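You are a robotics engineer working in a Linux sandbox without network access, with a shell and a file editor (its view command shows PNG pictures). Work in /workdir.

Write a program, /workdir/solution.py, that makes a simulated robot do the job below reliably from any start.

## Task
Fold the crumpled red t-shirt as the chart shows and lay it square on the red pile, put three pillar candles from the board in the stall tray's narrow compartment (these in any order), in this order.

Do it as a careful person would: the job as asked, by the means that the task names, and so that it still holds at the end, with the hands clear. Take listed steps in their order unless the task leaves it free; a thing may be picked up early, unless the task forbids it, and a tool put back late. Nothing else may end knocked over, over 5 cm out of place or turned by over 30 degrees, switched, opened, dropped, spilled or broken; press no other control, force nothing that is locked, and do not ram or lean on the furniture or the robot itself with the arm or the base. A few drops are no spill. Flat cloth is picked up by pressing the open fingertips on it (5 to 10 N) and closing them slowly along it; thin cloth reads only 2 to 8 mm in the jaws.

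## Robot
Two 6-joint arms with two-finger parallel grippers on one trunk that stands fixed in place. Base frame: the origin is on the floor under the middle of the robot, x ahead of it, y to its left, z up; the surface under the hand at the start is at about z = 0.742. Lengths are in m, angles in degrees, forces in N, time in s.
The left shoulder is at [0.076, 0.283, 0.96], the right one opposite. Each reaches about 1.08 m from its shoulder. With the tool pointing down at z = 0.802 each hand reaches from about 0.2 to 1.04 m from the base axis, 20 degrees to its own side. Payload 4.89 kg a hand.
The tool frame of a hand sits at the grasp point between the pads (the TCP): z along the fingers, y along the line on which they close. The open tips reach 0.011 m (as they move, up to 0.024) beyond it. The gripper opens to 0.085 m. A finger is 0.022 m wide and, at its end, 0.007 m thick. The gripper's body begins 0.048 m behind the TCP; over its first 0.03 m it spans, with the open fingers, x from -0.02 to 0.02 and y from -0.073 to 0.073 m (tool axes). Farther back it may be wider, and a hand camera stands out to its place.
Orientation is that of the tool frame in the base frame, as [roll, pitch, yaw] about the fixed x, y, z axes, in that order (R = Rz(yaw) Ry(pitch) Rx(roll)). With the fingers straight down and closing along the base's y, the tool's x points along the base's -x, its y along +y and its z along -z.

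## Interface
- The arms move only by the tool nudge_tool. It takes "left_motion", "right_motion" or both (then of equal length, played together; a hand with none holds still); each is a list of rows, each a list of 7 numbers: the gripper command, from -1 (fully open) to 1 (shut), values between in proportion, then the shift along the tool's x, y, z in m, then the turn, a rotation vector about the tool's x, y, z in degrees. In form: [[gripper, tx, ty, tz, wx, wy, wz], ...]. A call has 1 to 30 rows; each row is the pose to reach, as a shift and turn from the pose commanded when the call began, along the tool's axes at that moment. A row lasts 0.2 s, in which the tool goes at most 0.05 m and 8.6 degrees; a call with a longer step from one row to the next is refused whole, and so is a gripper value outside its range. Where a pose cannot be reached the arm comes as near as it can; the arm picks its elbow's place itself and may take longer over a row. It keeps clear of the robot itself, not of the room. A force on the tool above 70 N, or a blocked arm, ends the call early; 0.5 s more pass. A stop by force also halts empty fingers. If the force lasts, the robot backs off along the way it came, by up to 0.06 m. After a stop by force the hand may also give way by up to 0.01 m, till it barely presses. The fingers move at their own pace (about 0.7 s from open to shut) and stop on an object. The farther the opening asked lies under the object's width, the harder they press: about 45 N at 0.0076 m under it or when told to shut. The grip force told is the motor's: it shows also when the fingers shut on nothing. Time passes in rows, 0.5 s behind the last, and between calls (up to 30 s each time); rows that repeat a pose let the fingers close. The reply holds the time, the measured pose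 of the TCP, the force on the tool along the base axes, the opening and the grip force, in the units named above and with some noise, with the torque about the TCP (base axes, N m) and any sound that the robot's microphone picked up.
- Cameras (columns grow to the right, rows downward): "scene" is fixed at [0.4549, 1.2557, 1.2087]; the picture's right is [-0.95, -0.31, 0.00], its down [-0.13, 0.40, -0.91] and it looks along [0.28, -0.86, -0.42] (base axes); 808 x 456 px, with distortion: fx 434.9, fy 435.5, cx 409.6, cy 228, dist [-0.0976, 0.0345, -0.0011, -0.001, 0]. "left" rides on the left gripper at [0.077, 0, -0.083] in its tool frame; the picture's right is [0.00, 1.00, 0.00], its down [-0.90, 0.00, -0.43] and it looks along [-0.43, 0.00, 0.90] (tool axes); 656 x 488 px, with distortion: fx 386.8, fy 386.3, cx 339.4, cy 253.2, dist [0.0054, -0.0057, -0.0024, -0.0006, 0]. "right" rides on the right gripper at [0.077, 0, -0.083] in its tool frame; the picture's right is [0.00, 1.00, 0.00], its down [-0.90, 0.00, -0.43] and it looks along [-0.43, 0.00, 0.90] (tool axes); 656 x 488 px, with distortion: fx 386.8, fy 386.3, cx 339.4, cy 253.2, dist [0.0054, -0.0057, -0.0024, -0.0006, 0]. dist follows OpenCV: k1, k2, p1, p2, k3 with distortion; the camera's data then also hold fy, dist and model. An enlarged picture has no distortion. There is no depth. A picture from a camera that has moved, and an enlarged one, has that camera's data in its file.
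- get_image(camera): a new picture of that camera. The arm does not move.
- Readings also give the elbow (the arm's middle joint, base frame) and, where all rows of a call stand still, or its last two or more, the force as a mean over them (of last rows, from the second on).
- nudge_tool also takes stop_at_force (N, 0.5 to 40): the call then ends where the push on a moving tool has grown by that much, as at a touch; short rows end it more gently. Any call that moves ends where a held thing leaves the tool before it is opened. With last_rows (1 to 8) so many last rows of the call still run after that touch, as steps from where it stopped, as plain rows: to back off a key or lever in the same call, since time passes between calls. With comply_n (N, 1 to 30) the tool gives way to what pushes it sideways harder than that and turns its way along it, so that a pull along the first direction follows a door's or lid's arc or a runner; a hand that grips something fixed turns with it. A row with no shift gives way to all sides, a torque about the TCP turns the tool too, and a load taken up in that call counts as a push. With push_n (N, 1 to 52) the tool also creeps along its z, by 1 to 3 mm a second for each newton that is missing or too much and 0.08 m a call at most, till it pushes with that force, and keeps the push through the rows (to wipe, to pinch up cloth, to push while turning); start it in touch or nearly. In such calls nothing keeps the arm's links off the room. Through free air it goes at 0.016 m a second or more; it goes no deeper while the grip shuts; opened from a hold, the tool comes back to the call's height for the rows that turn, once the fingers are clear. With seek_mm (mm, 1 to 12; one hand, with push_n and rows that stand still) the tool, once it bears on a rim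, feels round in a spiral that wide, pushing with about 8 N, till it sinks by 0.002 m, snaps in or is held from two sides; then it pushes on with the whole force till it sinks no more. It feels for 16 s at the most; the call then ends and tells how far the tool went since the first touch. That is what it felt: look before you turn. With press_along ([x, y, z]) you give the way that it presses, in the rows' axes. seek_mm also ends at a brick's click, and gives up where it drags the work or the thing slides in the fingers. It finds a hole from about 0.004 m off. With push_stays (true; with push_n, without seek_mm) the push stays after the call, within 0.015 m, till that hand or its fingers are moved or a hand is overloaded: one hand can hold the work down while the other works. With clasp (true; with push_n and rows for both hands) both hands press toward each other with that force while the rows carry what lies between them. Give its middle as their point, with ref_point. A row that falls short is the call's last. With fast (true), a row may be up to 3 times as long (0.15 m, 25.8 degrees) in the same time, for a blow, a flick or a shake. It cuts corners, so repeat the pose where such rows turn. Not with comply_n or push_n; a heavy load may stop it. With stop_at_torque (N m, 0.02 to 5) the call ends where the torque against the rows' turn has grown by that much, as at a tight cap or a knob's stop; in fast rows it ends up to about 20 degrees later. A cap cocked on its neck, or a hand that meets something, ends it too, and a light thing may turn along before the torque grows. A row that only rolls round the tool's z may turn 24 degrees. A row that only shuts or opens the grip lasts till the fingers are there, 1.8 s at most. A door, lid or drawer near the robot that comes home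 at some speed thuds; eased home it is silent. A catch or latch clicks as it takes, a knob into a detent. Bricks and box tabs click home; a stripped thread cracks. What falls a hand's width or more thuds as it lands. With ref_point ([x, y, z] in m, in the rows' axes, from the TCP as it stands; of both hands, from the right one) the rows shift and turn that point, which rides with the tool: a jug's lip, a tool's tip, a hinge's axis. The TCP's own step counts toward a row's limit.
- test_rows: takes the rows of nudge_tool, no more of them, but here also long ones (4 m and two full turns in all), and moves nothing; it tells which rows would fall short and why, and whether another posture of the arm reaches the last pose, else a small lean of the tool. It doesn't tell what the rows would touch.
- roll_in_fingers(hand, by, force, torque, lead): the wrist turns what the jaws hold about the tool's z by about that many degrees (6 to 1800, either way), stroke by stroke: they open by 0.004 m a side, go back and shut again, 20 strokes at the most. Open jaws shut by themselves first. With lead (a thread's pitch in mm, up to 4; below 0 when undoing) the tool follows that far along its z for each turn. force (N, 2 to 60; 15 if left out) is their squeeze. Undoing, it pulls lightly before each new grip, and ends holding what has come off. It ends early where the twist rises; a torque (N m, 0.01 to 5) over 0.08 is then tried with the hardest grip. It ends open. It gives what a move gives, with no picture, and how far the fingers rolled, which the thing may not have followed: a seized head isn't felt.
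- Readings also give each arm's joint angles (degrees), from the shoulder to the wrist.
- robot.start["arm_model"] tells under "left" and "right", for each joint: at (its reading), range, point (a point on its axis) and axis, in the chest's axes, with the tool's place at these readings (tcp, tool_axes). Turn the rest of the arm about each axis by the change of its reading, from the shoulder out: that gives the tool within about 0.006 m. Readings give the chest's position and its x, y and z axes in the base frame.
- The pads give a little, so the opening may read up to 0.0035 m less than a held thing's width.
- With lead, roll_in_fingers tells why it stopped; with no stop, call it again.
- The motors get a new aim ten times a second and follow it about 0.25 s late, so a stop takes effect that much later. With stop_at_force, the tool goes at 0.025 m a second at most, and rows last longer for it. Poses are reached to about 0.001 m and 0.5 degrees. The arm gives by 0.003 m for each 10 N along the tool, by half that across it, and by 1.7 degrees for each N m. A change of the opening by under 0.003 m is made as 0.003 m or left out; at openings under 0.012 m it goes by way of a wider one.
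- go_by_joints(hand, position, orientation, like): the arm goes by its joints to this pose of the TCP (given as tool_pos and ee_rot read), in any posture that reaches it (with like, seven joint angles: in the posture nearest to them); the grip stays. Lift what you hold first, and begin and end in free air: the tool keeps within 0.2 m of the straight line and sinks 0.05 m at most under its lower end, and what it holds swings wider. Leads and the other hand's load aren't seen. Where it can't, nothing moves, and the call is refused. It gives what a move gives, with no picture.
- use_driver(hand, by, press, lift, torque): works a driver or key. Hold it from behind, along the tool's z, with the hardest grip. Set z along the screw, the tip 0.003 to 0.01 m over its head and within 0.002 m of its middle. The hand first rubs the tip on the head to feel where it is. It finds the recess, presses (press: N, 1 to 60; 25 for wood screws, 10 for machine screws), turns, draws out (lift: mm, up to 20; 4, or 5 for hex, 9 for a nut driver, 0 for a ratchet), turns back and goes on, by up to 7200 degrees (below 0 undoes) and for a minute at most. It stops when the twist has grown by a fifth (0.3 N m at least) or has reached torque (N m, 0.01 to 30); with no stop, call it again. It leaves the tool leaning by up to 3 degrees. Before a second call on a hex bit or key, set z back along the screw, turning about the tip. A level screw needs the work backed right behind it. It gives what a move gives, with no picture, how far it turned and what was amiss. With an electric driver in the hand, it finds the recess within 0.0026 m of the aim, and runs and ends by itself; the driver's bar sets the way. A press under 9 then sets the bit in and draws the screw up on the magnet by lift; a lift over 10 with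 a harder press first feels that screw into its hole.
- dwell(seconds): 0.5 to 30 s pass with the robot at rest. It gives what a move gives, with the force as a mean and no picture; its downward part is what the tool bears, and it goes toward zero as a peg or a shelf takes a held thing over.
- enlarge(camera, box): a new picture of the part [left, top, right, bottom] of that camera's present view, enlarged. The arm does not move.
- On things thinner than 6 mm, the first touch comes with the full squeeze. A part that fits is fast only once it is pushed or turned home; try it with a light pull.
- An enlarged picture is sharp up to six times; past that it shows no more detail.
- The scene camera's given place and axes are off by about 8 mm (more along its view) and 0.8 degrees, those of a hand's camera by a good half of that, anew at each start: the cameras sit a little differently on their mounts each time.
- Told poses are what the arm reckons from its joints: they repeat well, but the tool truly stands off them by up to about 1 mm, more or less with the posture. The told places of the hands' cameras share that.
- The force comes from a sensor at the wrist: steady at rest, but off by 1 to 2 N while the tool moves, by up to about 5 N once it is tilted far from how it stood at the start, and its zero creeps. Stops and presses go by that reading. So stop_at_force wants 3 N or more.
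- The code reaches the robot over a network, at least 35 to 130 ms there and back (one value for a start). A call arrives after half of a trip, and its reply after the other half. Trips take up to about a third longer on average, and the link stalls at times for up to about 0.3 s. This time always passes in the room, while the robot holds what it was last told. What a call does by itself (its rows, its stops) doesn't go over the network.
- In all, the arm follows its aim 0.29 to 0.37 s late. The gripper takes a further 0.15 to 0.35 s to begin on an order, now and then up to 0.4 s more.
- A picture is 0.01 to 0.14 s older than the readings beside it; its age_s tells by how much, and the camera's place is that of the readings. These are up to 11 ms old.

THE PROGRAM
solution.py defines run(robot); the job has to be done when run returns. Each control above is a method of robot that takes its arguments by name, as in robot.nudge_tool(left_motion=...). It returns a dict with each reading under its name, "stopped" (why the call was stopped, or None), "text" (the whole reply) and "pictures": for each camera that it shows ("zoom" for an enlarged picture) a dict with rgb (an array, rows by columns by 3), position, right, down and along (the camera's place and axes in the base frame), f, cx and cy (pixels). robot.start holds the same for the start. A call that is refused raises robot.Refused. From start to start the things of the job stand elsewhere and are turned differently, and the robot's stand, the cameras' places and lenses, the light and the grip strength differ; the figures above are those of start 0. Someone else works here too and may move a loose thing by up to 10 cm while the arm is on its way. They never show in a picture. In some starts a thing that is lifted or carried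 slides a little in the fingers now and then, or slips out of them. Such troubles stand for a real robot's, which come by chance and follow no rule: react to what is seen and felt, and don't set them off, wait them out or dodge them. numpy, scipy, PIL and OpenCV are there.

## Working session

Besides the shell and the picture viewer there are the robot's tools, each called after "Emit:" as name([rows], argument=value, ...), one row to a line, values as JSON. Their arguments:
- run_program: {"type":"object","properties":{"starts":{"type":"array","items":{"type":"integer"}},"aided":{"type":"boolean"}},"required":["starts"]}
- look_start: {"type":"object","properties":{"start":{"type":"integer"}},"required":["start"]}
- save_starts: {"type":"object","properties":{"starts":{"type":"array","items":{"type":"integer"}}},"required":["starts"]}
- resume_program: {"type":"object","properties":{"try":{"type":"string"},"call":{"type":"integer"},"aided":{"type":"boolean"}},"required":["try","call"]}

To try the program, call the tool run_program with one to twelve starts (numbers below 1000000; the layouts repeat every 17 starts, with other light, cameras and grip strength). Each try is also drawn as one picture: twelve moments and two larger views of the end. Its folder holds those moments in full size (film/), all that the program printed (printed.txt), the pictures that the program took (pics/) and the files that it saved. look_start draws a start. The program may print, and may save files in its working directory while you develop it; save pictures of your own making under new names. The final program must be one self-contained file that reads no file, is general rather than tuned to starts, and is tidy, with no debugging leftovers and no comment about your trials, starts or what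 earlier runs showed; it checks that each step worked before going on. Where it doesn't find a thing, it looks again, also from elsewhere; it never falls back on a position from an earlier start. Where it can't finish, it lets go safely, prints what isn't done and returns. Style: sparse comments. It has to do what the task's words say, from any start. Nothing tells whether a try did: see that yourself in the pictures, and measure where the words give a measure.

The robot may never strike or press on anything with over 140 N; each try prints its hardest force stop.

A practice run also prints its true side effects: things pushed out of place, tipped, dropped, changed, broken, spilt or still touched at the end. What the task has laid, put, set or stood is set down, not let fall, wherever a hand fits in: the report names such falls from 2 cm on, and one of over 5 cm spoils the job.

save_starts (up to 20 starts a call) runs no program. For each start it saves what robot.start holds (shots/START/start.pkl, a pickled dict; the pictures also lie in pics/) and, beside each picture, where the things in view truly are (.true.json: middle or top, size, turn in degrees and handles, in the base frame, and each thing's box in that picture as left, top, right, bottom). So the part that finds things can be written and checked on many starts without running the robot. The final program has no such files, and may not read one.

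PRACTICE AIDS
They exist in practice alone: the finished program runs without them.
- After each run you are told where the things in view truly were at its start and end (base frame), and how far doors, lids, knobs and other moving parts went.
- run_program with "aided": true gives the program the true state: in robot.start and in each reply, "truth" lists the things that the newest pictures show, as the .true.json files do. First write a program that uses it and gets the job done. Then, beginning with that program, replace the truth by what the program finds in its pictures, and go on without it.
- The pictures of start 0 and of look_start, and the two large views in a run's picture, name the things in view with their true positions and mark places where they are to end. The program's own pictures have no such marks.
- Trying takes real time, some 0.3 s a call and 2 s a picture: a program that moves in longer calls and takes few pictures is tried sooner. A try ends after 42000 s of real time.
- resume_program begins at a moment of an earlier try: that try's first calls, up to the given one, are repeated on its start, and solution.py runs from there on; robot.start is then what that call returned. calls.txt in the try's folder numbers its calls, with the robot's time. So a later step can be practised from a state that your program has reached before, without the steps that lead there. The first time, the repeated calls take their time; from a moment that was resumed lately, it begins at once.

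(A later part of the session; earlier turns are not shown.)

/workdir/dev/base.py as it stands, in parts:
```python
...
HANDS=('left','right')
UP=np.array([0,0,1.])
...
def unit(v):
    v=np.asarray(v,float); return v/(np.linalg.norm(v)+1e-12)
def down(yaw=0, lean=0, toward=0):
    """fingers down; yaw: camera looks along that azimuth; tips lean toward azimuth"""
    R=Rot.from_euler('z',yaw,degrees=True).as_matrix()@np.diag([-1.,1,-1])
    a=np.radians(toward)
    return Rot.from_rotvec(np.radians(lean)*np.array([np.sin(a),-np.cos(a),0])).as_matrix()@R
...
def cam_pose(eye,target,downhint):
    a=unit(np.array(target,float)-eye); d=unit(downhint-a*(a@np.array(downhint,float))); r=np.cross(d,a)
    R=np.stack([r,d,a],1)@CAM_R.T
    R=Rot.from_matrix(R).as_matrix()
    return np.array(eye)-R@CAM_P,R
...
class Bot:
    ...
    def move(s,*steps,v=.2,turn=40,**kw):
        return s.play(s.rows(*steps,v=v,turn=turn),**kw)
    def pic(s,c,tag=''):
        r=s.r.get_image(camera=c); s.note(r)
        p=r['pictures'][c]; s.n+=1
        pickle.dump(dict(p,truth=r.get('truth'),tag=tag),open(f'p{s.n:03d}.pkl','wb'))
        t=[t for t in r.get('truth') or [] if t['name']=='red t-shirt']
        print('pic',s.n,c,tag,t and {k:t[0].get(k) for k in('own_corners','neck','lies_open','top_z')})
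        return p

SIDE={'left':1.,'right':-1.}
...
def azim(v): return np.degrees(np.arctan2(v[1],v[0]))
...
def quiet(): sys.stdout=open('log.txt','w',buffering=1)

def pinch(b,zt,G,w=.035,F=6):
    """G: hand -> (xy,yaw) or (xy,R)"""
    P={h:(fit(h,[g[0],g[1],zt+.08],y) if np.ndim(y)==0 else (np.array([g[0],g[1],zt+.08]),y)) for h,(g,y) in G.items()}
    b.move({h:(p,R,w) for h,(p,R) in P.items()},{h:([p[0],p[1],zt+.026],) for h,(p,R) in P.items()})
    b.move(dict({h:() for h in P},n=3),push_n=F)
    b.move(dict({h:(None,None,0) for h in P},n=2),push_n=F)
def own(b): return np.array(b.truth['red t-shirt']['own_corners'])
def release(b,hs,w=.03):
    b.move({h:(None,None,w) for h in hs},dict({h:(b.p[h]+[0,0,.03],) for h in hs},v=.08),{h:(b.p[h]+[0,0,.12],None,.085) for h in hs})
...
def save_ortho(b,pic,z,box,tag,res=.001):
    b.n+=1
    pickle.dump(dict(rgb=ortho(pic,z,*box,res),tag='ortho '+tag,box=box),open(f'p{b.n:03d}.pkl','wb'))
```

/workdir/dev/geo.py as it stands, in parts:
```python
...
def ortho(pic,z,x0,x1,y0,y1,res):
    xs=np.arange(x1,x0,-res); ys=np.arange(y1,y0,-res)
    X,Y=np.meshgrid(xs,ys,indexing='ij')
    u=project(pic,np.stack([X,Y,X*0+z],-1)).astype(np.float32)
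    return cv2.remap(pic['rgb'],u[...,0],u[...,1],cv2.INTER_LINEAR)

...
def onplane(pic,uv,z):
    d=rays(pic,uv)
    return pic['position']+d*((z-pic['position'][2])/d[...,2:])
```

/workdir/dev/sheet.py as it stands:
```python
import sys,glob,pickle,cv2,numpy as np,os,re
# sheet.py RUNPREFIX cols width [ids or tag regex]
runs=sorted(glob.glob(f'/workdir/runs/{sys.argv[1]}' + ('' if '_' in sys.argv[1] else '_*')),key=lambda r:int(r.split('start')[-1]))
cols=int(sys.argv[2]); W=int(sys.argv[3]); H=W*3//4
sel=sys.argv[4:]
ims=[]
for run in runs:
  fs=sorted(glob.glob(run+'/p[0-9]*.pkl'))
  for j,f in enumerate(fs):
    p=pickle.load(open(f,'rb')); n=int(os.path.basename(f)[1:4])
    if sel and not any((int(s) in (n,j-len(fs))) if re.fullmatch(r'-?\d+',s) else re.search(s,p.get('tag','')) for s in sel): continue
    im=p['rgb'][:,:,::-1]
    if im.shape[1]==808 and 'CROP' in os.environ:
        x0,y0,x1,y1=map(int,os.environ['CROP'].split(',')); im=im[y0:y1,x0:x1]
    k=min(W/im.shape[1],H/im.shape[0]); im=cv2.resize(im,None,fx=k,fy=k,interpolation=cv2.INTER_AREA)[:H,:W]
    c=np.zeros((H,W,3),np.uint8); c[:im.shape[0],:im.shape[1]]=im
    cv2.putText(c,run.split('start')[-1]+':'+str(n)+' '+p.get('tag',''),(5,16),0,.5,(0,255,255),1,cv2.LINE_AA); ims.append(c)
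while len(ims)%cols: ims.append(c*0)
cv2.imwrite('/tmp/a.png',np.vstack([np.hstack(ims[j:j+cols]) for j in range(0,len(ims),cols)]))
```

```bash
cd /workdir; python3 - <<'EOF'
s=open('dev/sheet.py').read()
s=s.replace("    k=min(","""    if 'box' in p:
        im=im.copy(); x0,x1,y0,y1=p['box']; r=(x1-x0)/im.shape[0]
        for x in np.arange(np.ceil(x0*10)/10,x1,.1):
            cv2.putText(im,'%.1f'%x,(2,int((x1-x)/r)),0,.5,(255,255,0),1)
            for y in np.arange(np.ceil(y0*10)/10,y1,.1):
                cv2.drawMarker(im,(int((y1-y)/r),int((x1-x)/r)),(255,255,0),0,7)
                cv2.putText(im,'%.1f'%y,(int((y1-y)/r)-10,im.shape[0]-4),0,.5,(255,255,0),1)
    k=min(""")
open('dev/sheet.py','w').write(s)
EOF
python3 dev/sheet.py 010 1 900 2; tail -2 runs/010_*/calls.txt; tail -1 runs/010*/log.txt
```

```text
42 88.6 s nudge_tool
43 88.7 s get_image
pic 1 right top {'own_corners': [[0.811, 0.236, 0.751], [0.796, -0.109, 0.746], [0.43, -0.105, 0.745], [0.45, 0.305, 0.745]], 'neck': [0.457, 0.097, 0.75], 'lies_open': 0.82, 'top_z': 0.782}
```

View /tmp/a.png

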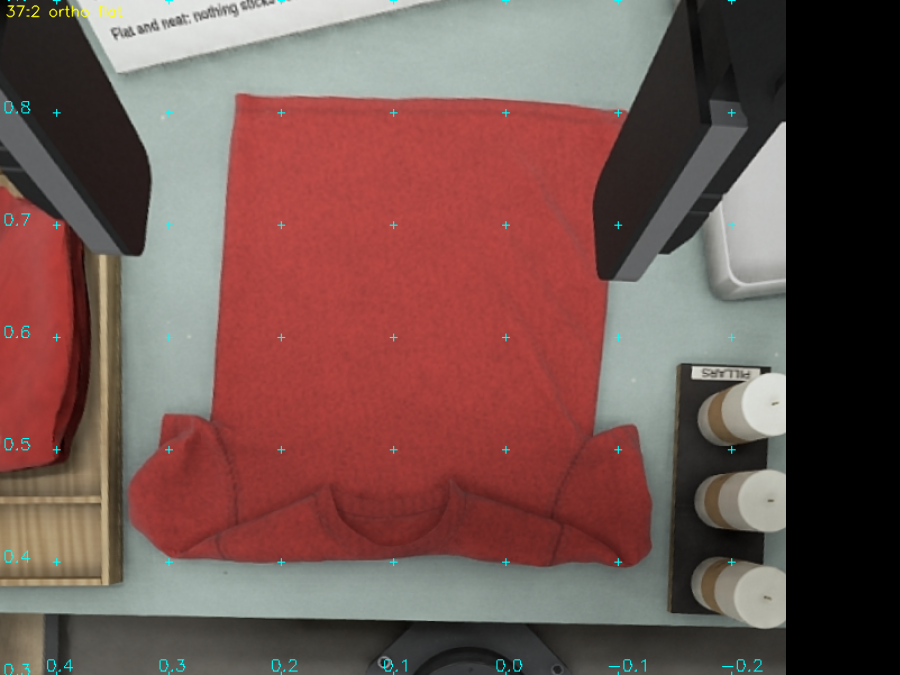

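```bash
cd /workdir; cat > solution.py <<'EOF'
import sys,os; sys.path.insert(0,'/workdir/dev')
from base import *
zt=.7445
def look(b,tag,h='right'):
    o='left' if h=='right' else 'right'
    b.move({o:([.5,.5*SIDE[o],1.0],down(0)),h:cam_pose(np.array([.54,.08,1.2]),[.66,.08,zt],[1,0,0])+(.085,)},v=.24)
    p=b.pic(h,tag); save_ortho(b,p,zt+.003,(.3,.9,-.25,.45),tag)
def carry(b,h,a,c,hh,tag,end=.008):
    a=np.array(a+[zt+.026]); c=np.array(c+[zt+.026])
    b.move({h:(a+.25*(c-a)+hh*.8*UP,)},{h:(a+.5*(c-a)+hh*UP,)},v=.12)
    b.pic('scene',tag)
    b.move({h:(a+.8*(c-a)+hh*.6*UP,)},{h:(c+end*UP,)},v=.12)
    release(b,[h])
def run(robot):
    quiet()
    b=Bot(robot)
    b.move({'right':([.5,-.4,1.0],down(0))},v=.24)
    pinch(b,zt,{'left':([.44,.18],0)},w=.02,F=3)
    carry(b,'left',[.44,.18],[.355,.18],.03,'collar')
    look(b,'collar','left')
    pinch(b,zt,{'left':([.47,.305],0)},w=.03)
    carry(b,'left',[.47,.305],[.465,.075],.09,'sleeve')
    look(b,'sleeve','left')
    pinch(b,zt,{'left':([.77,.215],0)},w=.03)
    carry(b,'left',[.77,.215],[.765,.115],.04,'hem')
    look(b,'hem','left')
EOF
```

```text
(no output)
```

Emit:
resume_program(try="010_start37", call=43, aided=true)

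```text
start 37: the program ran to its end; ended at 134 s after 28 calls; force stops 0; side effects: none; picture: runs/011_start37/film.png
truly, at the start (base frame, m): red t-shirt middle [0.814, -0.25, 0.771], its own corners (two of the hem, then the upper outer ends) [[0.799, -0.33, 0.75], [0.701, -0.188, 0.75], [0.83, -0.183, 0.749], [0.83, -0.269, 0.749]], the middle of its top edge [0.832, -0.18, 0.75], 19% lying open; pillar candle middle [0.458, -0.192, 0.791], turned 88.0 degrees; stall tray's narrow compartment top [0.419, 0.458, 0.75], turned -89.0 degrees; pillar candle middle [0.53, -0.194, 0.791], turned 88.0 degrees; pillar candle middle [0.386, -0.19, 0.791], turned 88.0 degrees; folding chart middle [0.972, 0.158, 0.877], turned -77.0 degrees; plastic tray middle [0.796, -0.266, 0.762], turned -82.0 degrees; folded red t-shirt middle [0.594, 0.46, 0.781], turned -89.0 degrees; board middle [0.468, -0.192, 0.749], turned 88.0 degrees
truly, at the end (base frame, m): red t-shirt middle [0.517, 0.075, 0.752], its own corners (two of the hem, then the upper outer ends) [[0.752, 0.198, 0.752], [0.759, -0.076, 0.746], [0.41, -0.102, 0.745], [0.482, 0.147, 0.753]], the middle of its top edge [0.392, 0.108, 0.75], 65% lying open; pillar candle middle [0.458, -0.192, 0.791], turned 88.0 degrees; stall tray's narrow compartment top [0.419, 0.458, 0.75], turned -89.0 degrees; pillar candle middle [0.53, -0.194, 0.791], turned 88.0 degrees; pillar candle middle [0.386, -0.19, 0.791], turned 88.0 degrees; board middle [0.468, -0.192, 0.749], turned 88.0 degrees
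```

```bash
cd /workdir; CROP=300,100,620,340 python3 dev/sheet.py 011 3 560 1 3 4 6 7 9; cut -c1-200 runs/011_*/log.txt | grep -E "w=0.00|stopped|reach"
```

```text
[move] t=97.6 real=27 stop=None l: p=[0.4402, 0.1796, 0.7727] F=[-0.29, -1.06, 2.92] w=0.0032 g=25.7 []
[move] t=98.9 real=44 stop=None l: p=[0.3975, 0.1804, 0.7994] F=[0.4, -0.6, -0.2] w=0.0032 g=24.4 []
[move] t=100.3 real=67 stop=None l: p=[0.355, 0.1807, 0.779] F=[0.3, -0.5, 0.0] w=0.0032 g=24.5 []
[move] t=110.7 real=117 stop=None l: p=[0.4698, 0.3046, 0.7704] F=[0.44, -1.65, 6.17] w=0.0022 g=24.5 []
[move] t=112.8 real=146 stop=None l: p=[0.4675, 0.1899, 0.8582] F=[0.1, -0.4, -0.2] w=0.0022 g=24.6 []
[move] t=115.0 real=172 stop=None l: p=[0.4664, 0.0753, 0.7783] F=[0.2, -0.1, -0.1] w=0.0022 g=24.5 []
[move] t=126.4 real=205 stop=None l: p=[0.7706, 0.2133, 0.7682] F=[-0.91, 0.02, 6.05] w=0.0007 g=1.2 []
```

View /tmp/a.png

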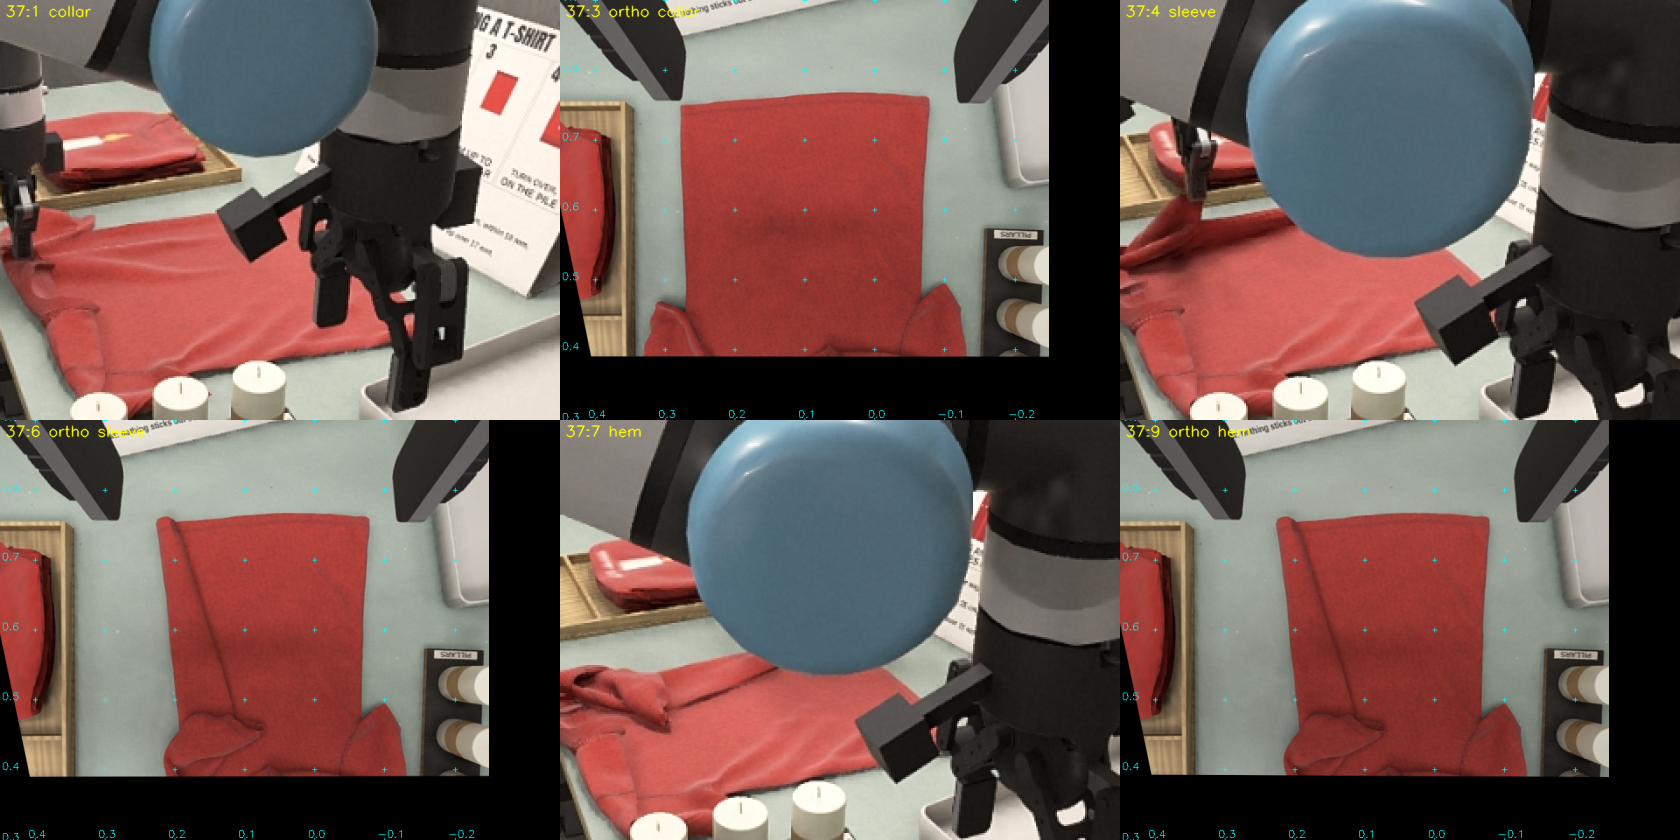

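```bash
cd /workdir; cat >> dev/base.py <<'EOF'
def look(b,tag,h='left',zt=.7445):
    o='left' if h=='right' else 'right'
    b.move({o:([.5,.4*SIDE[o],1.2],down(0)),h:cam_pose(np.array([.5,.1,1.27]),[.58,.08,zt],[1,0,0])+(.085,)},v=.24)
    p=b.pic(h,tag); save_ortho(b,p,zt+.003,(.3,.9,-.25,.55),tag); return p
def redmask(rgb):
    f=rgb.astype(float); return ((f[...,0]>1.6*f[...,1])&(f[...,0]>1.6*f[...,2])&(f[...,0]>30)).astype(np.uint8)
def outline(p,zt,seed):
    o=ortho(p,zt+.003,.3,.9,-.25,.55,.001); m=redmask(o)
    cs=cv2.findContours(m,0,1)[0]
    cs=[np.stack([.9-c[:,0,1]*.001,.55-c[:,0,0]*.001],1) for c in cs if len(c)>200]
    return min(cs,key=lambda c:np.linalg.norm(c.mean(0)-seed))
EOF
cat > solution.py <<'EOF'
import sys,os; sys.path.insert(0,'/workdir/dev')
from base import *
def run(robot):
    quiet()
    b=Bot(robot); zt=.7445
    p=pickle.load(open('/workdir/runs/006_start37/p008.pkl','rb'))
    n1,n2,s1,s2=onplane(p,np.array([(564,407),(639,325),(470,450),(677,231)])*656/900,.747)
    ax=unit(n2-n1); out=np.cross(ax,UP)
    gr=n1+1.25*(s1-n1)-.012*out; gl=n2+1.25*(s2-n2)-.014*out
    a=azim(out)
    pinch(b,zt,{'right':(gr,a+20),'left':(gl,a-20+40)},w=.025)
    if min(b.last[h+'_gripper_width'] for h in HANDS)<.0015: return
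    L=np.linalg.norm(gr-gl)-.022; print('L',L)
    def both(x,z,lean=0,yc=.10,tw=0,**kw):
        d=np.array([0,L/2,0]); c=np.array([x,yc,z+zt+.024])
        return dict({'left':(c+d,down(tw,lean,0)),'right':(c-d,down(-tw,lean,0))},**kw)
    b.move({h:(b.p[h]+[-.05,-.05,.2],) for h in HANDS},both(.66,.48,50),both(.83,.46,60),{'n':3})
    b.pic('scene','hang');b.pic('left');b.pic('right')
    b.move(both(.55,.18,20))
    b.pic('scene','half')
    b.move(both(.42,.015,0))
    b.pic('scene','laid')
    release(b,HANDS)
    look(b,'flat')
EOF
```

```text
(no output)
```

Emit:
resume_program(try="006_start37", call=20, aided=true)

```text
start 37: the program ran to its end; ended at 54 s after 3 calls; force stops 0; side effects: shop tee is still touched; picture: runs/012_start37/film.png
truly, at the start (base frame, m): red t-shirt middle [0.814, -0.25, 0.771], its own corners (two of the hem, then the upper outer ends) [[0.799, -0.33, 0.75], [0.701, -0.188, 0.75], [0.83, -0.183, 0.749], [0.83, -0.269, 0.749]], the middle of its top edge [0.832, -0.18, 0.75], 19% lying open; pillar candle middle [0.458, -0.192, 0.791], turned 88.0 degrees; stall tray's narrow compartment top [0.419, 0.458, 0.75], turned -89.0 degrees; pillar candle middle [0.53, -0.194, 0.791], turned 88.0 degrees; pillar candle middle [0.386, -0.19, 0.791], turned 88.0 degrees; folding chart middle [0.972, 0.158, 0.877], turned -77.0 degrees; plastic tray middle [0.796, -0.266, 0.762], turned -82.0 degrees; folded red t-shirt middle [0.594, 0.46, 0.781], turned -89.0 degrees; board middle [0.468, -0.192, 0.749], turned 88.0 degrees
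truly, at the end (base frame, m): red t-shirt middle [0.616, 0.073, 0.754], its own corners (two of the hem, then the upper outer ends) [[0.685, 0.056, 0.752], [0.778, -0.128, 0.748], [0.796, -0.04, 0.752], [0.427, 0.314, 0.752]], the middle of its top edge [0.663, 0.199, 0.746], 45% lying open; pillar candle middle [0.458, -0.192, 0.791], turned 88.0 degrees; stall tray's narrow compartment top [0.419, 0.458, 0.75], turned -89.0 degrees; pillar candle middle [0.53, -0.194, 0.791], turned 88.0 degrees; pillar candle middle [0.386, -0.19, 0.791], turned 88.0 degrees; stall tray middle [0.563, 0.46, 0.755], turned -89.0 degrees; folded red t-shirt middle [0.594, 0.46, 0.781], turned -89.0 degrees; folded red t-shirt middle [0.602, 0.463, 0.761], turned -90.0 degrees; folding chart middle [0.972, 0.158, 0.877], turned -77.0 degrees; plastic tray middle [0.796, -0.266, 0.762], turned -82.0 degrees; board middle [0.468, -0.192, 0.749], turned 88.0 degrees
```

```bash
cd /workdir; CROP=220,0,700,360 python3 dev/sheet.py 012 3 520 1 2 3 4 5 7; cut -c1-200 runs/012_*/log.txt | grep -E "^L|pic [16]|w=0.00|stopped|reach"; tail -1 runs/012*/calls.txt
```

```text
[move] t=54.5 real=75 stop=None l: p=[0.5062, 0.2878, 0.7703] F=[1.69, -1.15, 6.23] w=0.004 g=4.8 r: p=[0.7621, 0.0497, 0.7711] F=[-0.63, 0.19, 5.81] w=0.0011 g=22.0 []
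23 54.5 s nudge_toolTraceback (most recent call last):
  File "/workdir/dev/sheet.py", line 26, in <module>
    cv2.imwrite('/tmp/a.png',np.vstack([np.hstack(ims[j:j+cols]) for j in range(0,len(ims),cols)]))
                             ~~~~~~~~~^^^^^^^^^^^^^^^^^^^^^^^^^^^^^^^^^^^^^^^^^^^^^^^^^^^^^^^^^^^^
    return _nx.concatenate(arrs, 0, dtype=dtype, casting=casting)
           ~~~~~~~~~~~~~~~^^^^^^^^^^^^^^^^^^^^^^^^^^^^^^^^^^^^^^^
ValueError: need at least one array to concatenate
```

View /tmp/a.png

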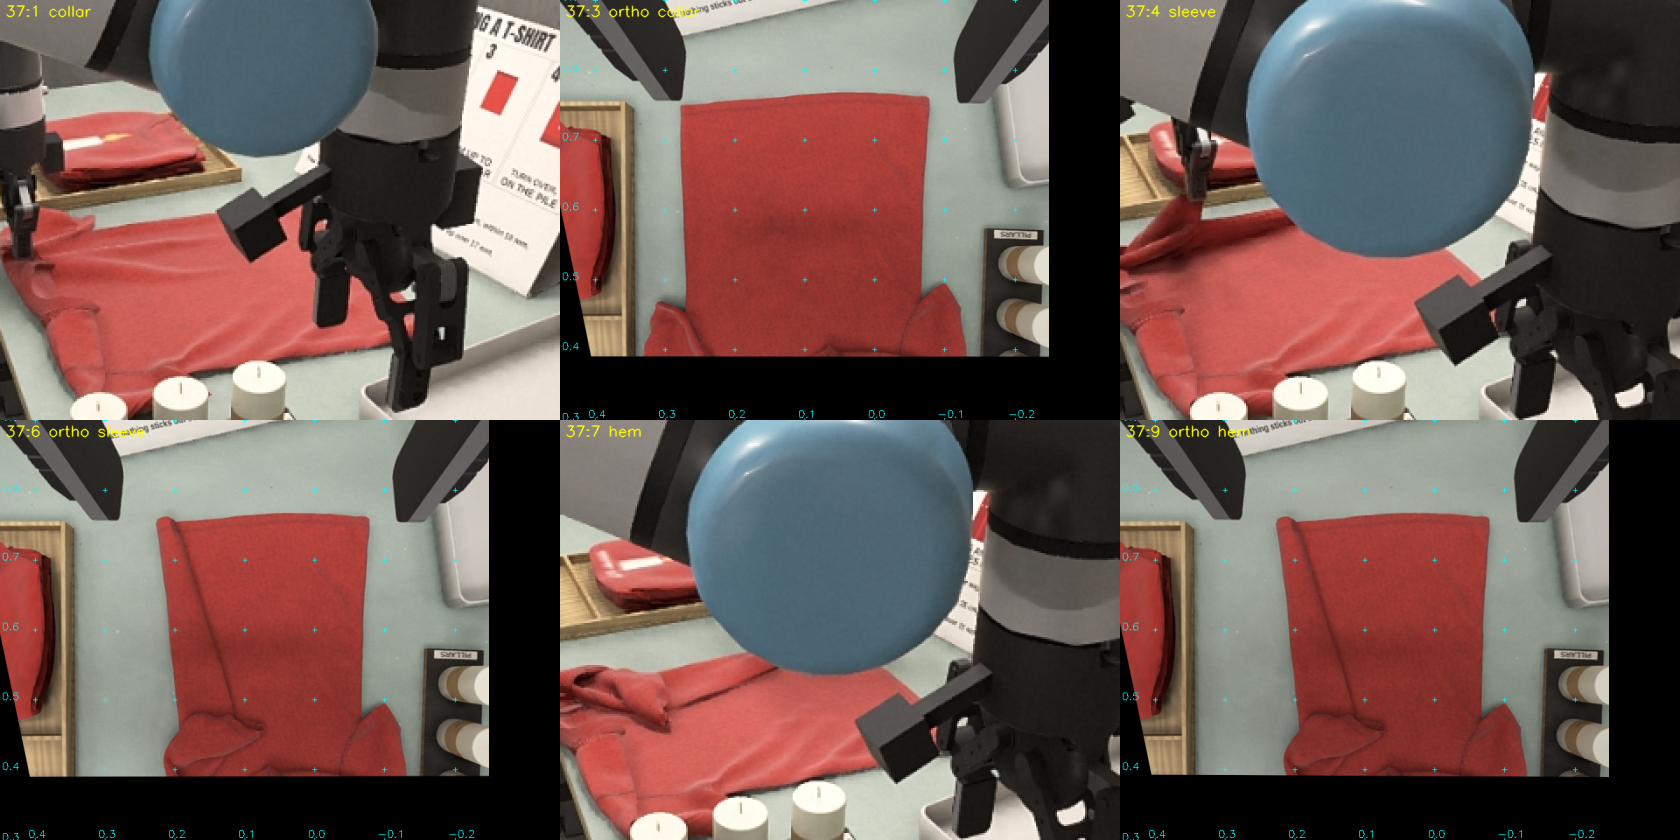

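```bash
cd /workdir; sed -i 's/},w=.025)/},w=.032)/; s/-.022; print/-.028; print/; s/-.012\*out/-.014*out/; s/<.0015: return/<.0008: return/' solution.py
```

```text
(no output)
```

Emit:
resume_program(try="006_start37", call=20, aided=true)

```text
start 37: the program ran to its end; ended at 71 s after 14 calls; force stops 0; side effects: none; picture: runs/013_start37/film.png
truly, at the start (base frame, m): red t-shirt middle [0.814, -0.25, 0.771], its own corners (two of the hem, then the upper outer ends) [[0.799, -0.33, 0.75], [0.701, -0.188, 0.75], [0.83, -0.183, 0.749], [0.83, -0.269, 0.749]], the middle of its top edge [0.832, -0.18, 0.75], 19% lying open; pillar candle middle [0.458, -0.192, 0.791], turned 88.0 degrees; stall tray's narrow compartment top [0.419, 0.458, 0.75], turned -89.0 degrees; pillar candle middle [0.53, -0.194, 0.791], turned 88.0 degrees; pillar candle middle [0.386, -0.19, 0.791], turned 88.0 degrees; folding chart middle [0.972, 0.158, 0.877], turned -77.0 degrees; plastic tray middle [0.796, -0.266, 0.762], turned -82.0 degrees; folded red t-shirt middle [0.594, 0.46, 0.781], turned -89.0 degrees; board middle [0.468, -0.192, 0.749], turned 88.0 degrees
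truly, at the end (base frame, m): red t-shirt middle [0.565, 0.097, 0.75], its own corners (two of the hem, then the upper outer ends) [[0.813, 0.233, 0.746], [0.794, -0.098, 0.756], [0.453, -0.125, 0.761], [0.496, 0.25, 0.761]], the middle of its top edge [0.463, 0.109, 0.75], 81% lying open; pillar candle middle [0.458, -0.192, 0.791], turned 88.0 degrees; stall tray's narrow compartment top [0.419, 0.458, 0.75], turned -89.0 degrees; pillar candle middle [0.53, -0.194, 0.791], turned 88.0 degrees; pillar candle middle [0.386, -0.19, 0.791], turned 88.0 degrees
```

```bash
cd /workdir; CROP=220,0,700,360 python3 dev/sheet.py 013 3 520 1 2 3 4 5 7; cut -c1-200 runs/013_*/log.txt | grep -E "^L|pic [16]|w=0.00|stopped|reach"; tail -1 runs/013*/calls.txt
```

```text
[move] t=54.5 real=75 stop=None l: p=[0.5064, 0.2874, 0.7703] F=[1.98, -1.46, 6.42] w=0.0043 g=4.4 r: p=[0.7608, 0.048, 0.771] F=[-2.17, 1.51, 6.25] w=0.0022 g=6.5 []
L 0.3248311263335541
[move] t=60.1 real=117 stop=None l: p=[0.8319, 0.2629, 1.2243] F=[1.44, -2.87, 0.65] w=0.004 g=2.9 r: p=[0.8295, -0.0615, 1.2267] F=[0.68, 2.02, -1.19] w=0.0022 g=5.9 []
pic 1 scene hang {'own_corners': [[0.795, 0.225, 0.779], [0.799, -0.098, 0.795], [0.887, -0.09, 1.137], [0.92, 0.265, 1.136]], 'neck': [0.884, 0.11, 1.146], 'lies_open': 0.21, 'top_z': 1.217}
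[move] t=63.1 real=137 stop=None l: p=[0.5492, 0.2619, 0.9487] F=[0.8, -1.3, -0.1] w=0.004 g=3.6 r: p=[0.5497, -0.0613, 0.9482] F=[0.0, 0.0, 0.2] w=0.0022 g=5.8 []
[move] t=65.0 real=149 stop=None l: p=[0.4197, 0.262, 0.7839] F=[0.4, -0.6, 0.2] w=0.004 g=3.0 r: p=[0.4197, -0.063, 0.7838] F=[0.4, -0.7, 0.1] w=0.0022 g=5.9 []
pic 6 left flat {'own_corners': [[0.813, 0.233, 0.746], [0.794, -0.098, 0.756], [0.453, -0.125, 0.761], [0.496, 0.25, 0.761]], 'neck': [0.463, 0.109, 0.75], 'lies_open': 0.81, 'top_z': 0.784}
34 70.9 s get_image
```

View /tmp/a.png

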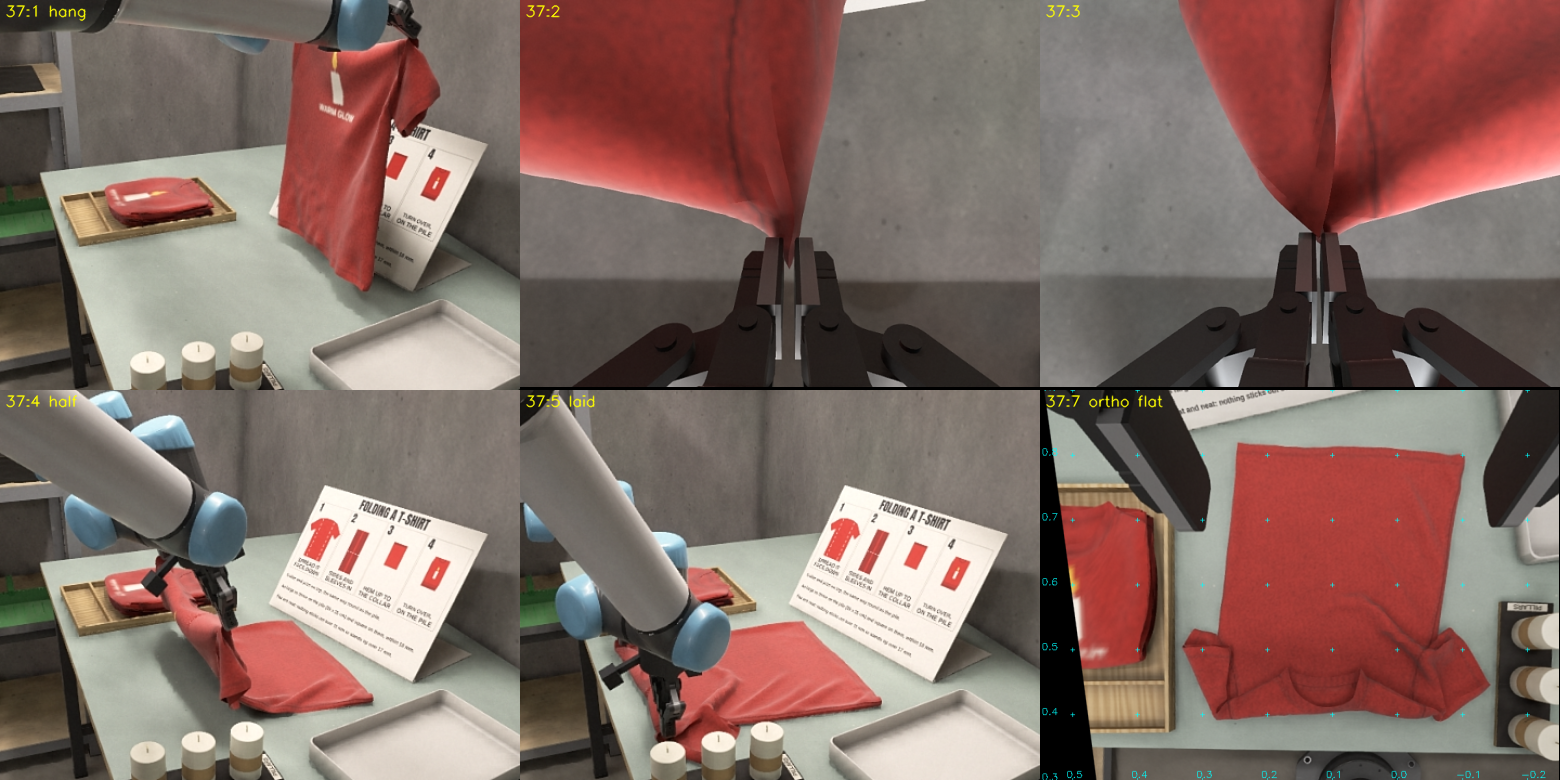

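```bash
cd /workdir; cat > solution.py <<'EOF'
import sys,os; sys.path.insert(0,'/workdir/dev')
from base import *
def run(robot):
    quiet()
    b=Bot(robot); zt=.7445
    o=own(b); ax=unit((o[0]-o[1])*[1,1,0]); out=np.cross(ax,UP)
    gl=o[0]-.016*ax-.022*out; gr=o[1]+.016*ax-.022*out
    a=azim(ax)
    pinch(b,zt,{'right':(gr,a),'left':(gl,a-180)},w=.03)
    if min(b.last[h+'_gripper_width'] for h in HANDS)<.0008: return
    L=np.linalg.norm(gr-gl)+.005; print('L',L)
    def both(x,z,lean=0,yc=.10,tw=0,**kw):
        d=np.array([0,L/2,0]); c=np.array([x,yc,z+zt+.024])
        return dict({'left':(c+d,down(-90+tw,lean,0)),'right':(c-d,down(90-tw,lean,0))},**kw)
    b.move(both(.65,.2,0),both(.62,.49,40),both(.84,.48,60),{'n':3})
    b.pic('scene','hang')
    b.move(both(.57,.18,20))
    b.pic('scene','half')
    b.move(both(.39,.012,0))
    release(b,HANDS)
    look(b,'flat')
EOF
```

```text
(no output)
```

Emit:
resume_program(try="013_start37", call=34, aided=true)

```text
start 37: the program ran to its end; ended at 99 s after 11 calls; force stops 0; side effects: none; picture: runs/014_start37/film.png
truly, at the start (base frame, m): red t-shirt middle [0.814, -0.25, 0.771], its own corners (two of the hem, then the upper outer ends) [[0.799, -0.33, 0.75], [0.701, -0.188, 0.75], [0.83, -0.183, 0.749], [0.83, -0.269, 0.749]], the middle of its top edge [0.832, -0.18, 0.75], 19% lying open; pillar candle middle [0.458, -0.192, 0.791], turned 88.0 degrees; stall tray's narrow compartment top [0.419, 0.458, 0.75], turned -89.0 degrees; pillar candle middle [0.53, -0.194, 0.791], turned 88.0 degrees; pillar candle middle [0.386, -0.19, 0.791], turned 88.0 degrees; folding chart middle [0.972, 0.158, 0.877], turned -77.0 degrees; plastic tray middle [0.796,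 -0.266, 0.762], turned -82.0 degrees; folded red t-shirt middle [0.594, 0.46, 0.781], turned -89.0 degrees; board middle [0.468, -0.192, 0.749], turned 88.0 degrees
truly, at the end (base frame, m): red t-shirt middle [0.605, 0.11, 0.75], its own corners (two of the hem, then the upper outer ends) [[0.411, 0.269, 0.756], [0.406, -0.065, 0.765], [0.747, -0.099, 0.747], [0.696, 0.263, 0.745]], the middle of its top edge [0.818, 0.126, 0.748], 84% lying open; pillar candle middle [0.458, -0.192, 0.791], turned 88.0 degrees; stall tray's narrow compartment top [0.419, 0.458, 0.75], turned -89.0 degrees; pillar candle middle [0.53, -0.194, 0.791], turned 88.0 degrees; pillar candle middle [0.386, -0.19, 0.791], turned 88.0 degrees
```

```bash
cd /workdir; rm /tmp/a.png; CROP=220,0,700,360 python3 dev/sheet.py 014 3 560 1 2 4; cut -c1-200 runs/014_*/log.txt | grep -E "^L|pic [13]|w=0.00|stopped|reach"; tail -1 runs/014*/calls.txt
```

```text
[move] t=82.2 real=70 stop=None l: p=[0.7898, 0.2175, 0.7706] F=[-0.37, 0.06, 6.08] w=0.0032 g=10.1 r: p=[0.7749, -0.0814, 0.7716] F=[0.31, -1.51, 6.12] w=0.004 g=8.5 []
L 0.30471174217825137
[move] t=87.7 real=107 stop=None l: p=[0.8421, 0.2542, 1.2457] F=[1.27, -3.01, 0.74] w=0.0032 g=9.4 r: p=[0.8412, -0.0541, 1.2456] F=[0.63, 2.06, -1.04] w=0.0032 g=7.6 []
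pic 1 scene hang {'own_corners': [[0.872, 0.272, 1.237], [0.869, -0.066, 1.243], [0.868, -0.071, 0.85], [0.828, 0.305, 0.853]], 'neck': [0.832, 0.128, 0.791], 'lies_open': 0.13, 'top_z': 1.248}
[move] t=90.7 real=126 stop=None l: p=[0.5703, 0.2518, 0.9485] F=[0.2, -1.2, 0.0] w=0.0029 g=9.2 r: p=[0.5689, -0.0518, 0.9487] F=[-0.3, -0.3, 0.1] w=0.0032 g=6.8 []
[move] t=92.8 real=143 stop=None l: p=[0.3888, 0.2515, 0.7813] F=[0.5, -0.2, 0.0] w=0.0029 g=9.0 r: p=[0.3904, -0.0517, 0.7812] F=[0.2, -0.5, 0.6] w=0.0032 g=6.9 []
pic 3 left flat {'own_corners': [[0.411, 0.269, 0.756], [0.406, -0.065, 0.765], [0.747, -0.099, 0.747], [0.696, 0.263, 0.745]], 'neck': [0.818, 0.126, 0.748], 'lies_open': 0.84, 'top_z': 0.773}
45 99.1 s get_image
```

View /tmp/a.png

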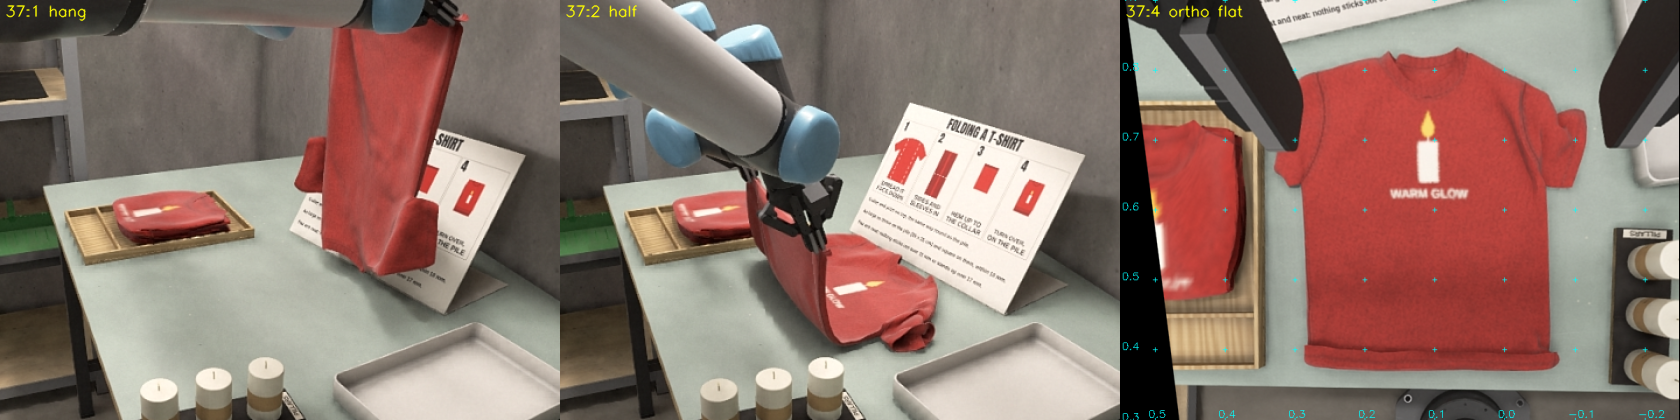

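```bash
cd /workdir; cat > solution.py <<'EOF'
import sys,os; sys.path.insert(0,'/workdir/dev')
from base import *
def run(robot):
    quiet()
    b=Bot(robot); zt=.7445
    gl=np.array([.777,.112+.14,0]); gr=np.array([.779,.112-.14,0])
    pinch(b,zt,{'right':(gr,90-15),'left':(gl,-90+15)},w=.03)
    if min(b.last[h+'_gripper_width'] for h in HANDS)<.0008: return
    L=np.linalg.norm(gr-gl)+.003; print('L',L)
    def both(x,z,lean=0,yc=.10,tw=15,**kw):
        d=np.array([0,L/2,0]); c=np.array([x,yc,z+zt+.024])
        return dict({'left':(c+d,down(-90+tw,lean,0)),'right':(c-d,down(90-tw,lean,0))},**kw)
    for tw in (15,-25):
        b.move(both(.6,.2,10,tw=tw),both(.4,.48,20,tw=tw),both(.35,.47,20,tw=tw),{'n':3})
        b.pic('scene','hang')
        b.move(both(.62,.18,20,tw=tw))
        b.pic('scene','half')
        b.move(both(.785,.012,25,tw=tw))
        b.pic('scene','laid')
    release(b,HANDS)
    look(b,'flat')
EOF
```

```text
(no output)
```

Emit:
resume_program(try="014_start37", call=45, aided=true)

```text
start 37: the program ran to its end; ended at 133 s after 18 calls; force stops 0; side effects: none; picture: runs/015_start37/film.png
truly, at the start (base frame, m): red t-shirt middle [0.814, -0.25, 0.771], its own corners (two of the hem, then the upper outer ends) [[0.799, -0.33, 0.75], [0.701, -0.188, 0.75], [0.83, -0.183, 0.749], [0.83, -0.269, 0.749]], the middle of its top edge [0.832, -0.18, 0.75], 19% lying open; pillar candle middle [0.458, -0.192, 0.791], turned 88.0 degrees; stall tray's narrow compartment top [0.419, 0.458, 0.75], turned -89.0 degrees; pillar candle middle [0.53, -0.194, 0.791], turned 88.0 degrees; pillar candle middle [0.386, -0.19, 0.791], turned 88.0 degrees; folding chart middle [0.972, 0.158, 0.877], turned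 -77.0 degrees; plastic tray middle [0.796, -0.266, 0.762], turned -82.0 degrees; folded red t-shirt middle [0.594, 0.46, 0.781], turned -89.0 degrees; board middle [0.468, -0.192, 0.749], turned 88.0 degrees
truly, at the end (base frame, m): red t-shirt middle [0.634, 0.11, 0.749], its own corners (two of the hem, then the upper outer ends) [[0.386, 0.28, 0.749], [0.382, -0.056, 0.746], [0.737, -0.14, 0.746], [0.738, 0.261, 0.745]], the middle of its top edge [0.826, 0.103, 0.746], 88% lying open; pillar candle middle [0.458, -0.192, 0.791], turned 88.0 degrees; stall tray's narrow compartment top [0.419, 0.458, 0.75], turned -89.0 degrees; pillar candle middle [0.53, -0.194, 0.791], turned 88.0 degrees; pillar candle middle [0.386, -0.19, 0.791], turned 88.0 degrees
```

```bash
cd /workdir; rm /tmp/a.png; CROP=180,20,660,380 python3 dev/sheet.py 015 4 440 1 2 3 4 5 6 7 8; cut -c1-200 runs/015_*/log.txt | grep -E "^L|pic [1347]|stopped|reach"; tail -1 runs/015*/calls.txt
```

```text
L 0.28300714276603733
pic 1 scene hang {'own_corners': [[0.334, 0.259, 0.796], [0.368, -0.065, 0.797], [0.388, -0.124, 1.14], [0.387, 0.234, 1.123]], 'neck': [0.402, 0.108, 1.184], 'lies_open': 0.13, 'top_z': 1.228}
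pic 3 scene laid {'own_corners': [[0.376, 0.267, 0.754], [0.378, -0.068, 0.746], [0.76, -0.112, 0.745], [0.726, 0.271, 0.745]], 'neck': [0.835, 0.108, 0.746], 'lies_open': 0.89, 'top_z': 0.774}
pic 4 scene hang {'own_corners': [[0.365, 0.272, 0.801], [0.389, -0.058, 0.797], [0.339, -0.11, 1.129], [0.403, 0.214, 1.137]], 'neck': [0.39, 0.109, 1.197], 'lies_open': 0.14, 'top_z': 1.237}
pic 7 left flat {'own_corners': [[0.386, 0.28, 0.749], [0.382, -0.056, 0.746], [0.737, -0.14, 0.746], [0.738, 0.261, 0.745]], 'neck': [0.826, 0.103, 0.746], 'lies_open': 0.88, 'top_z': 0.774}
63 133.5 s get_image
```

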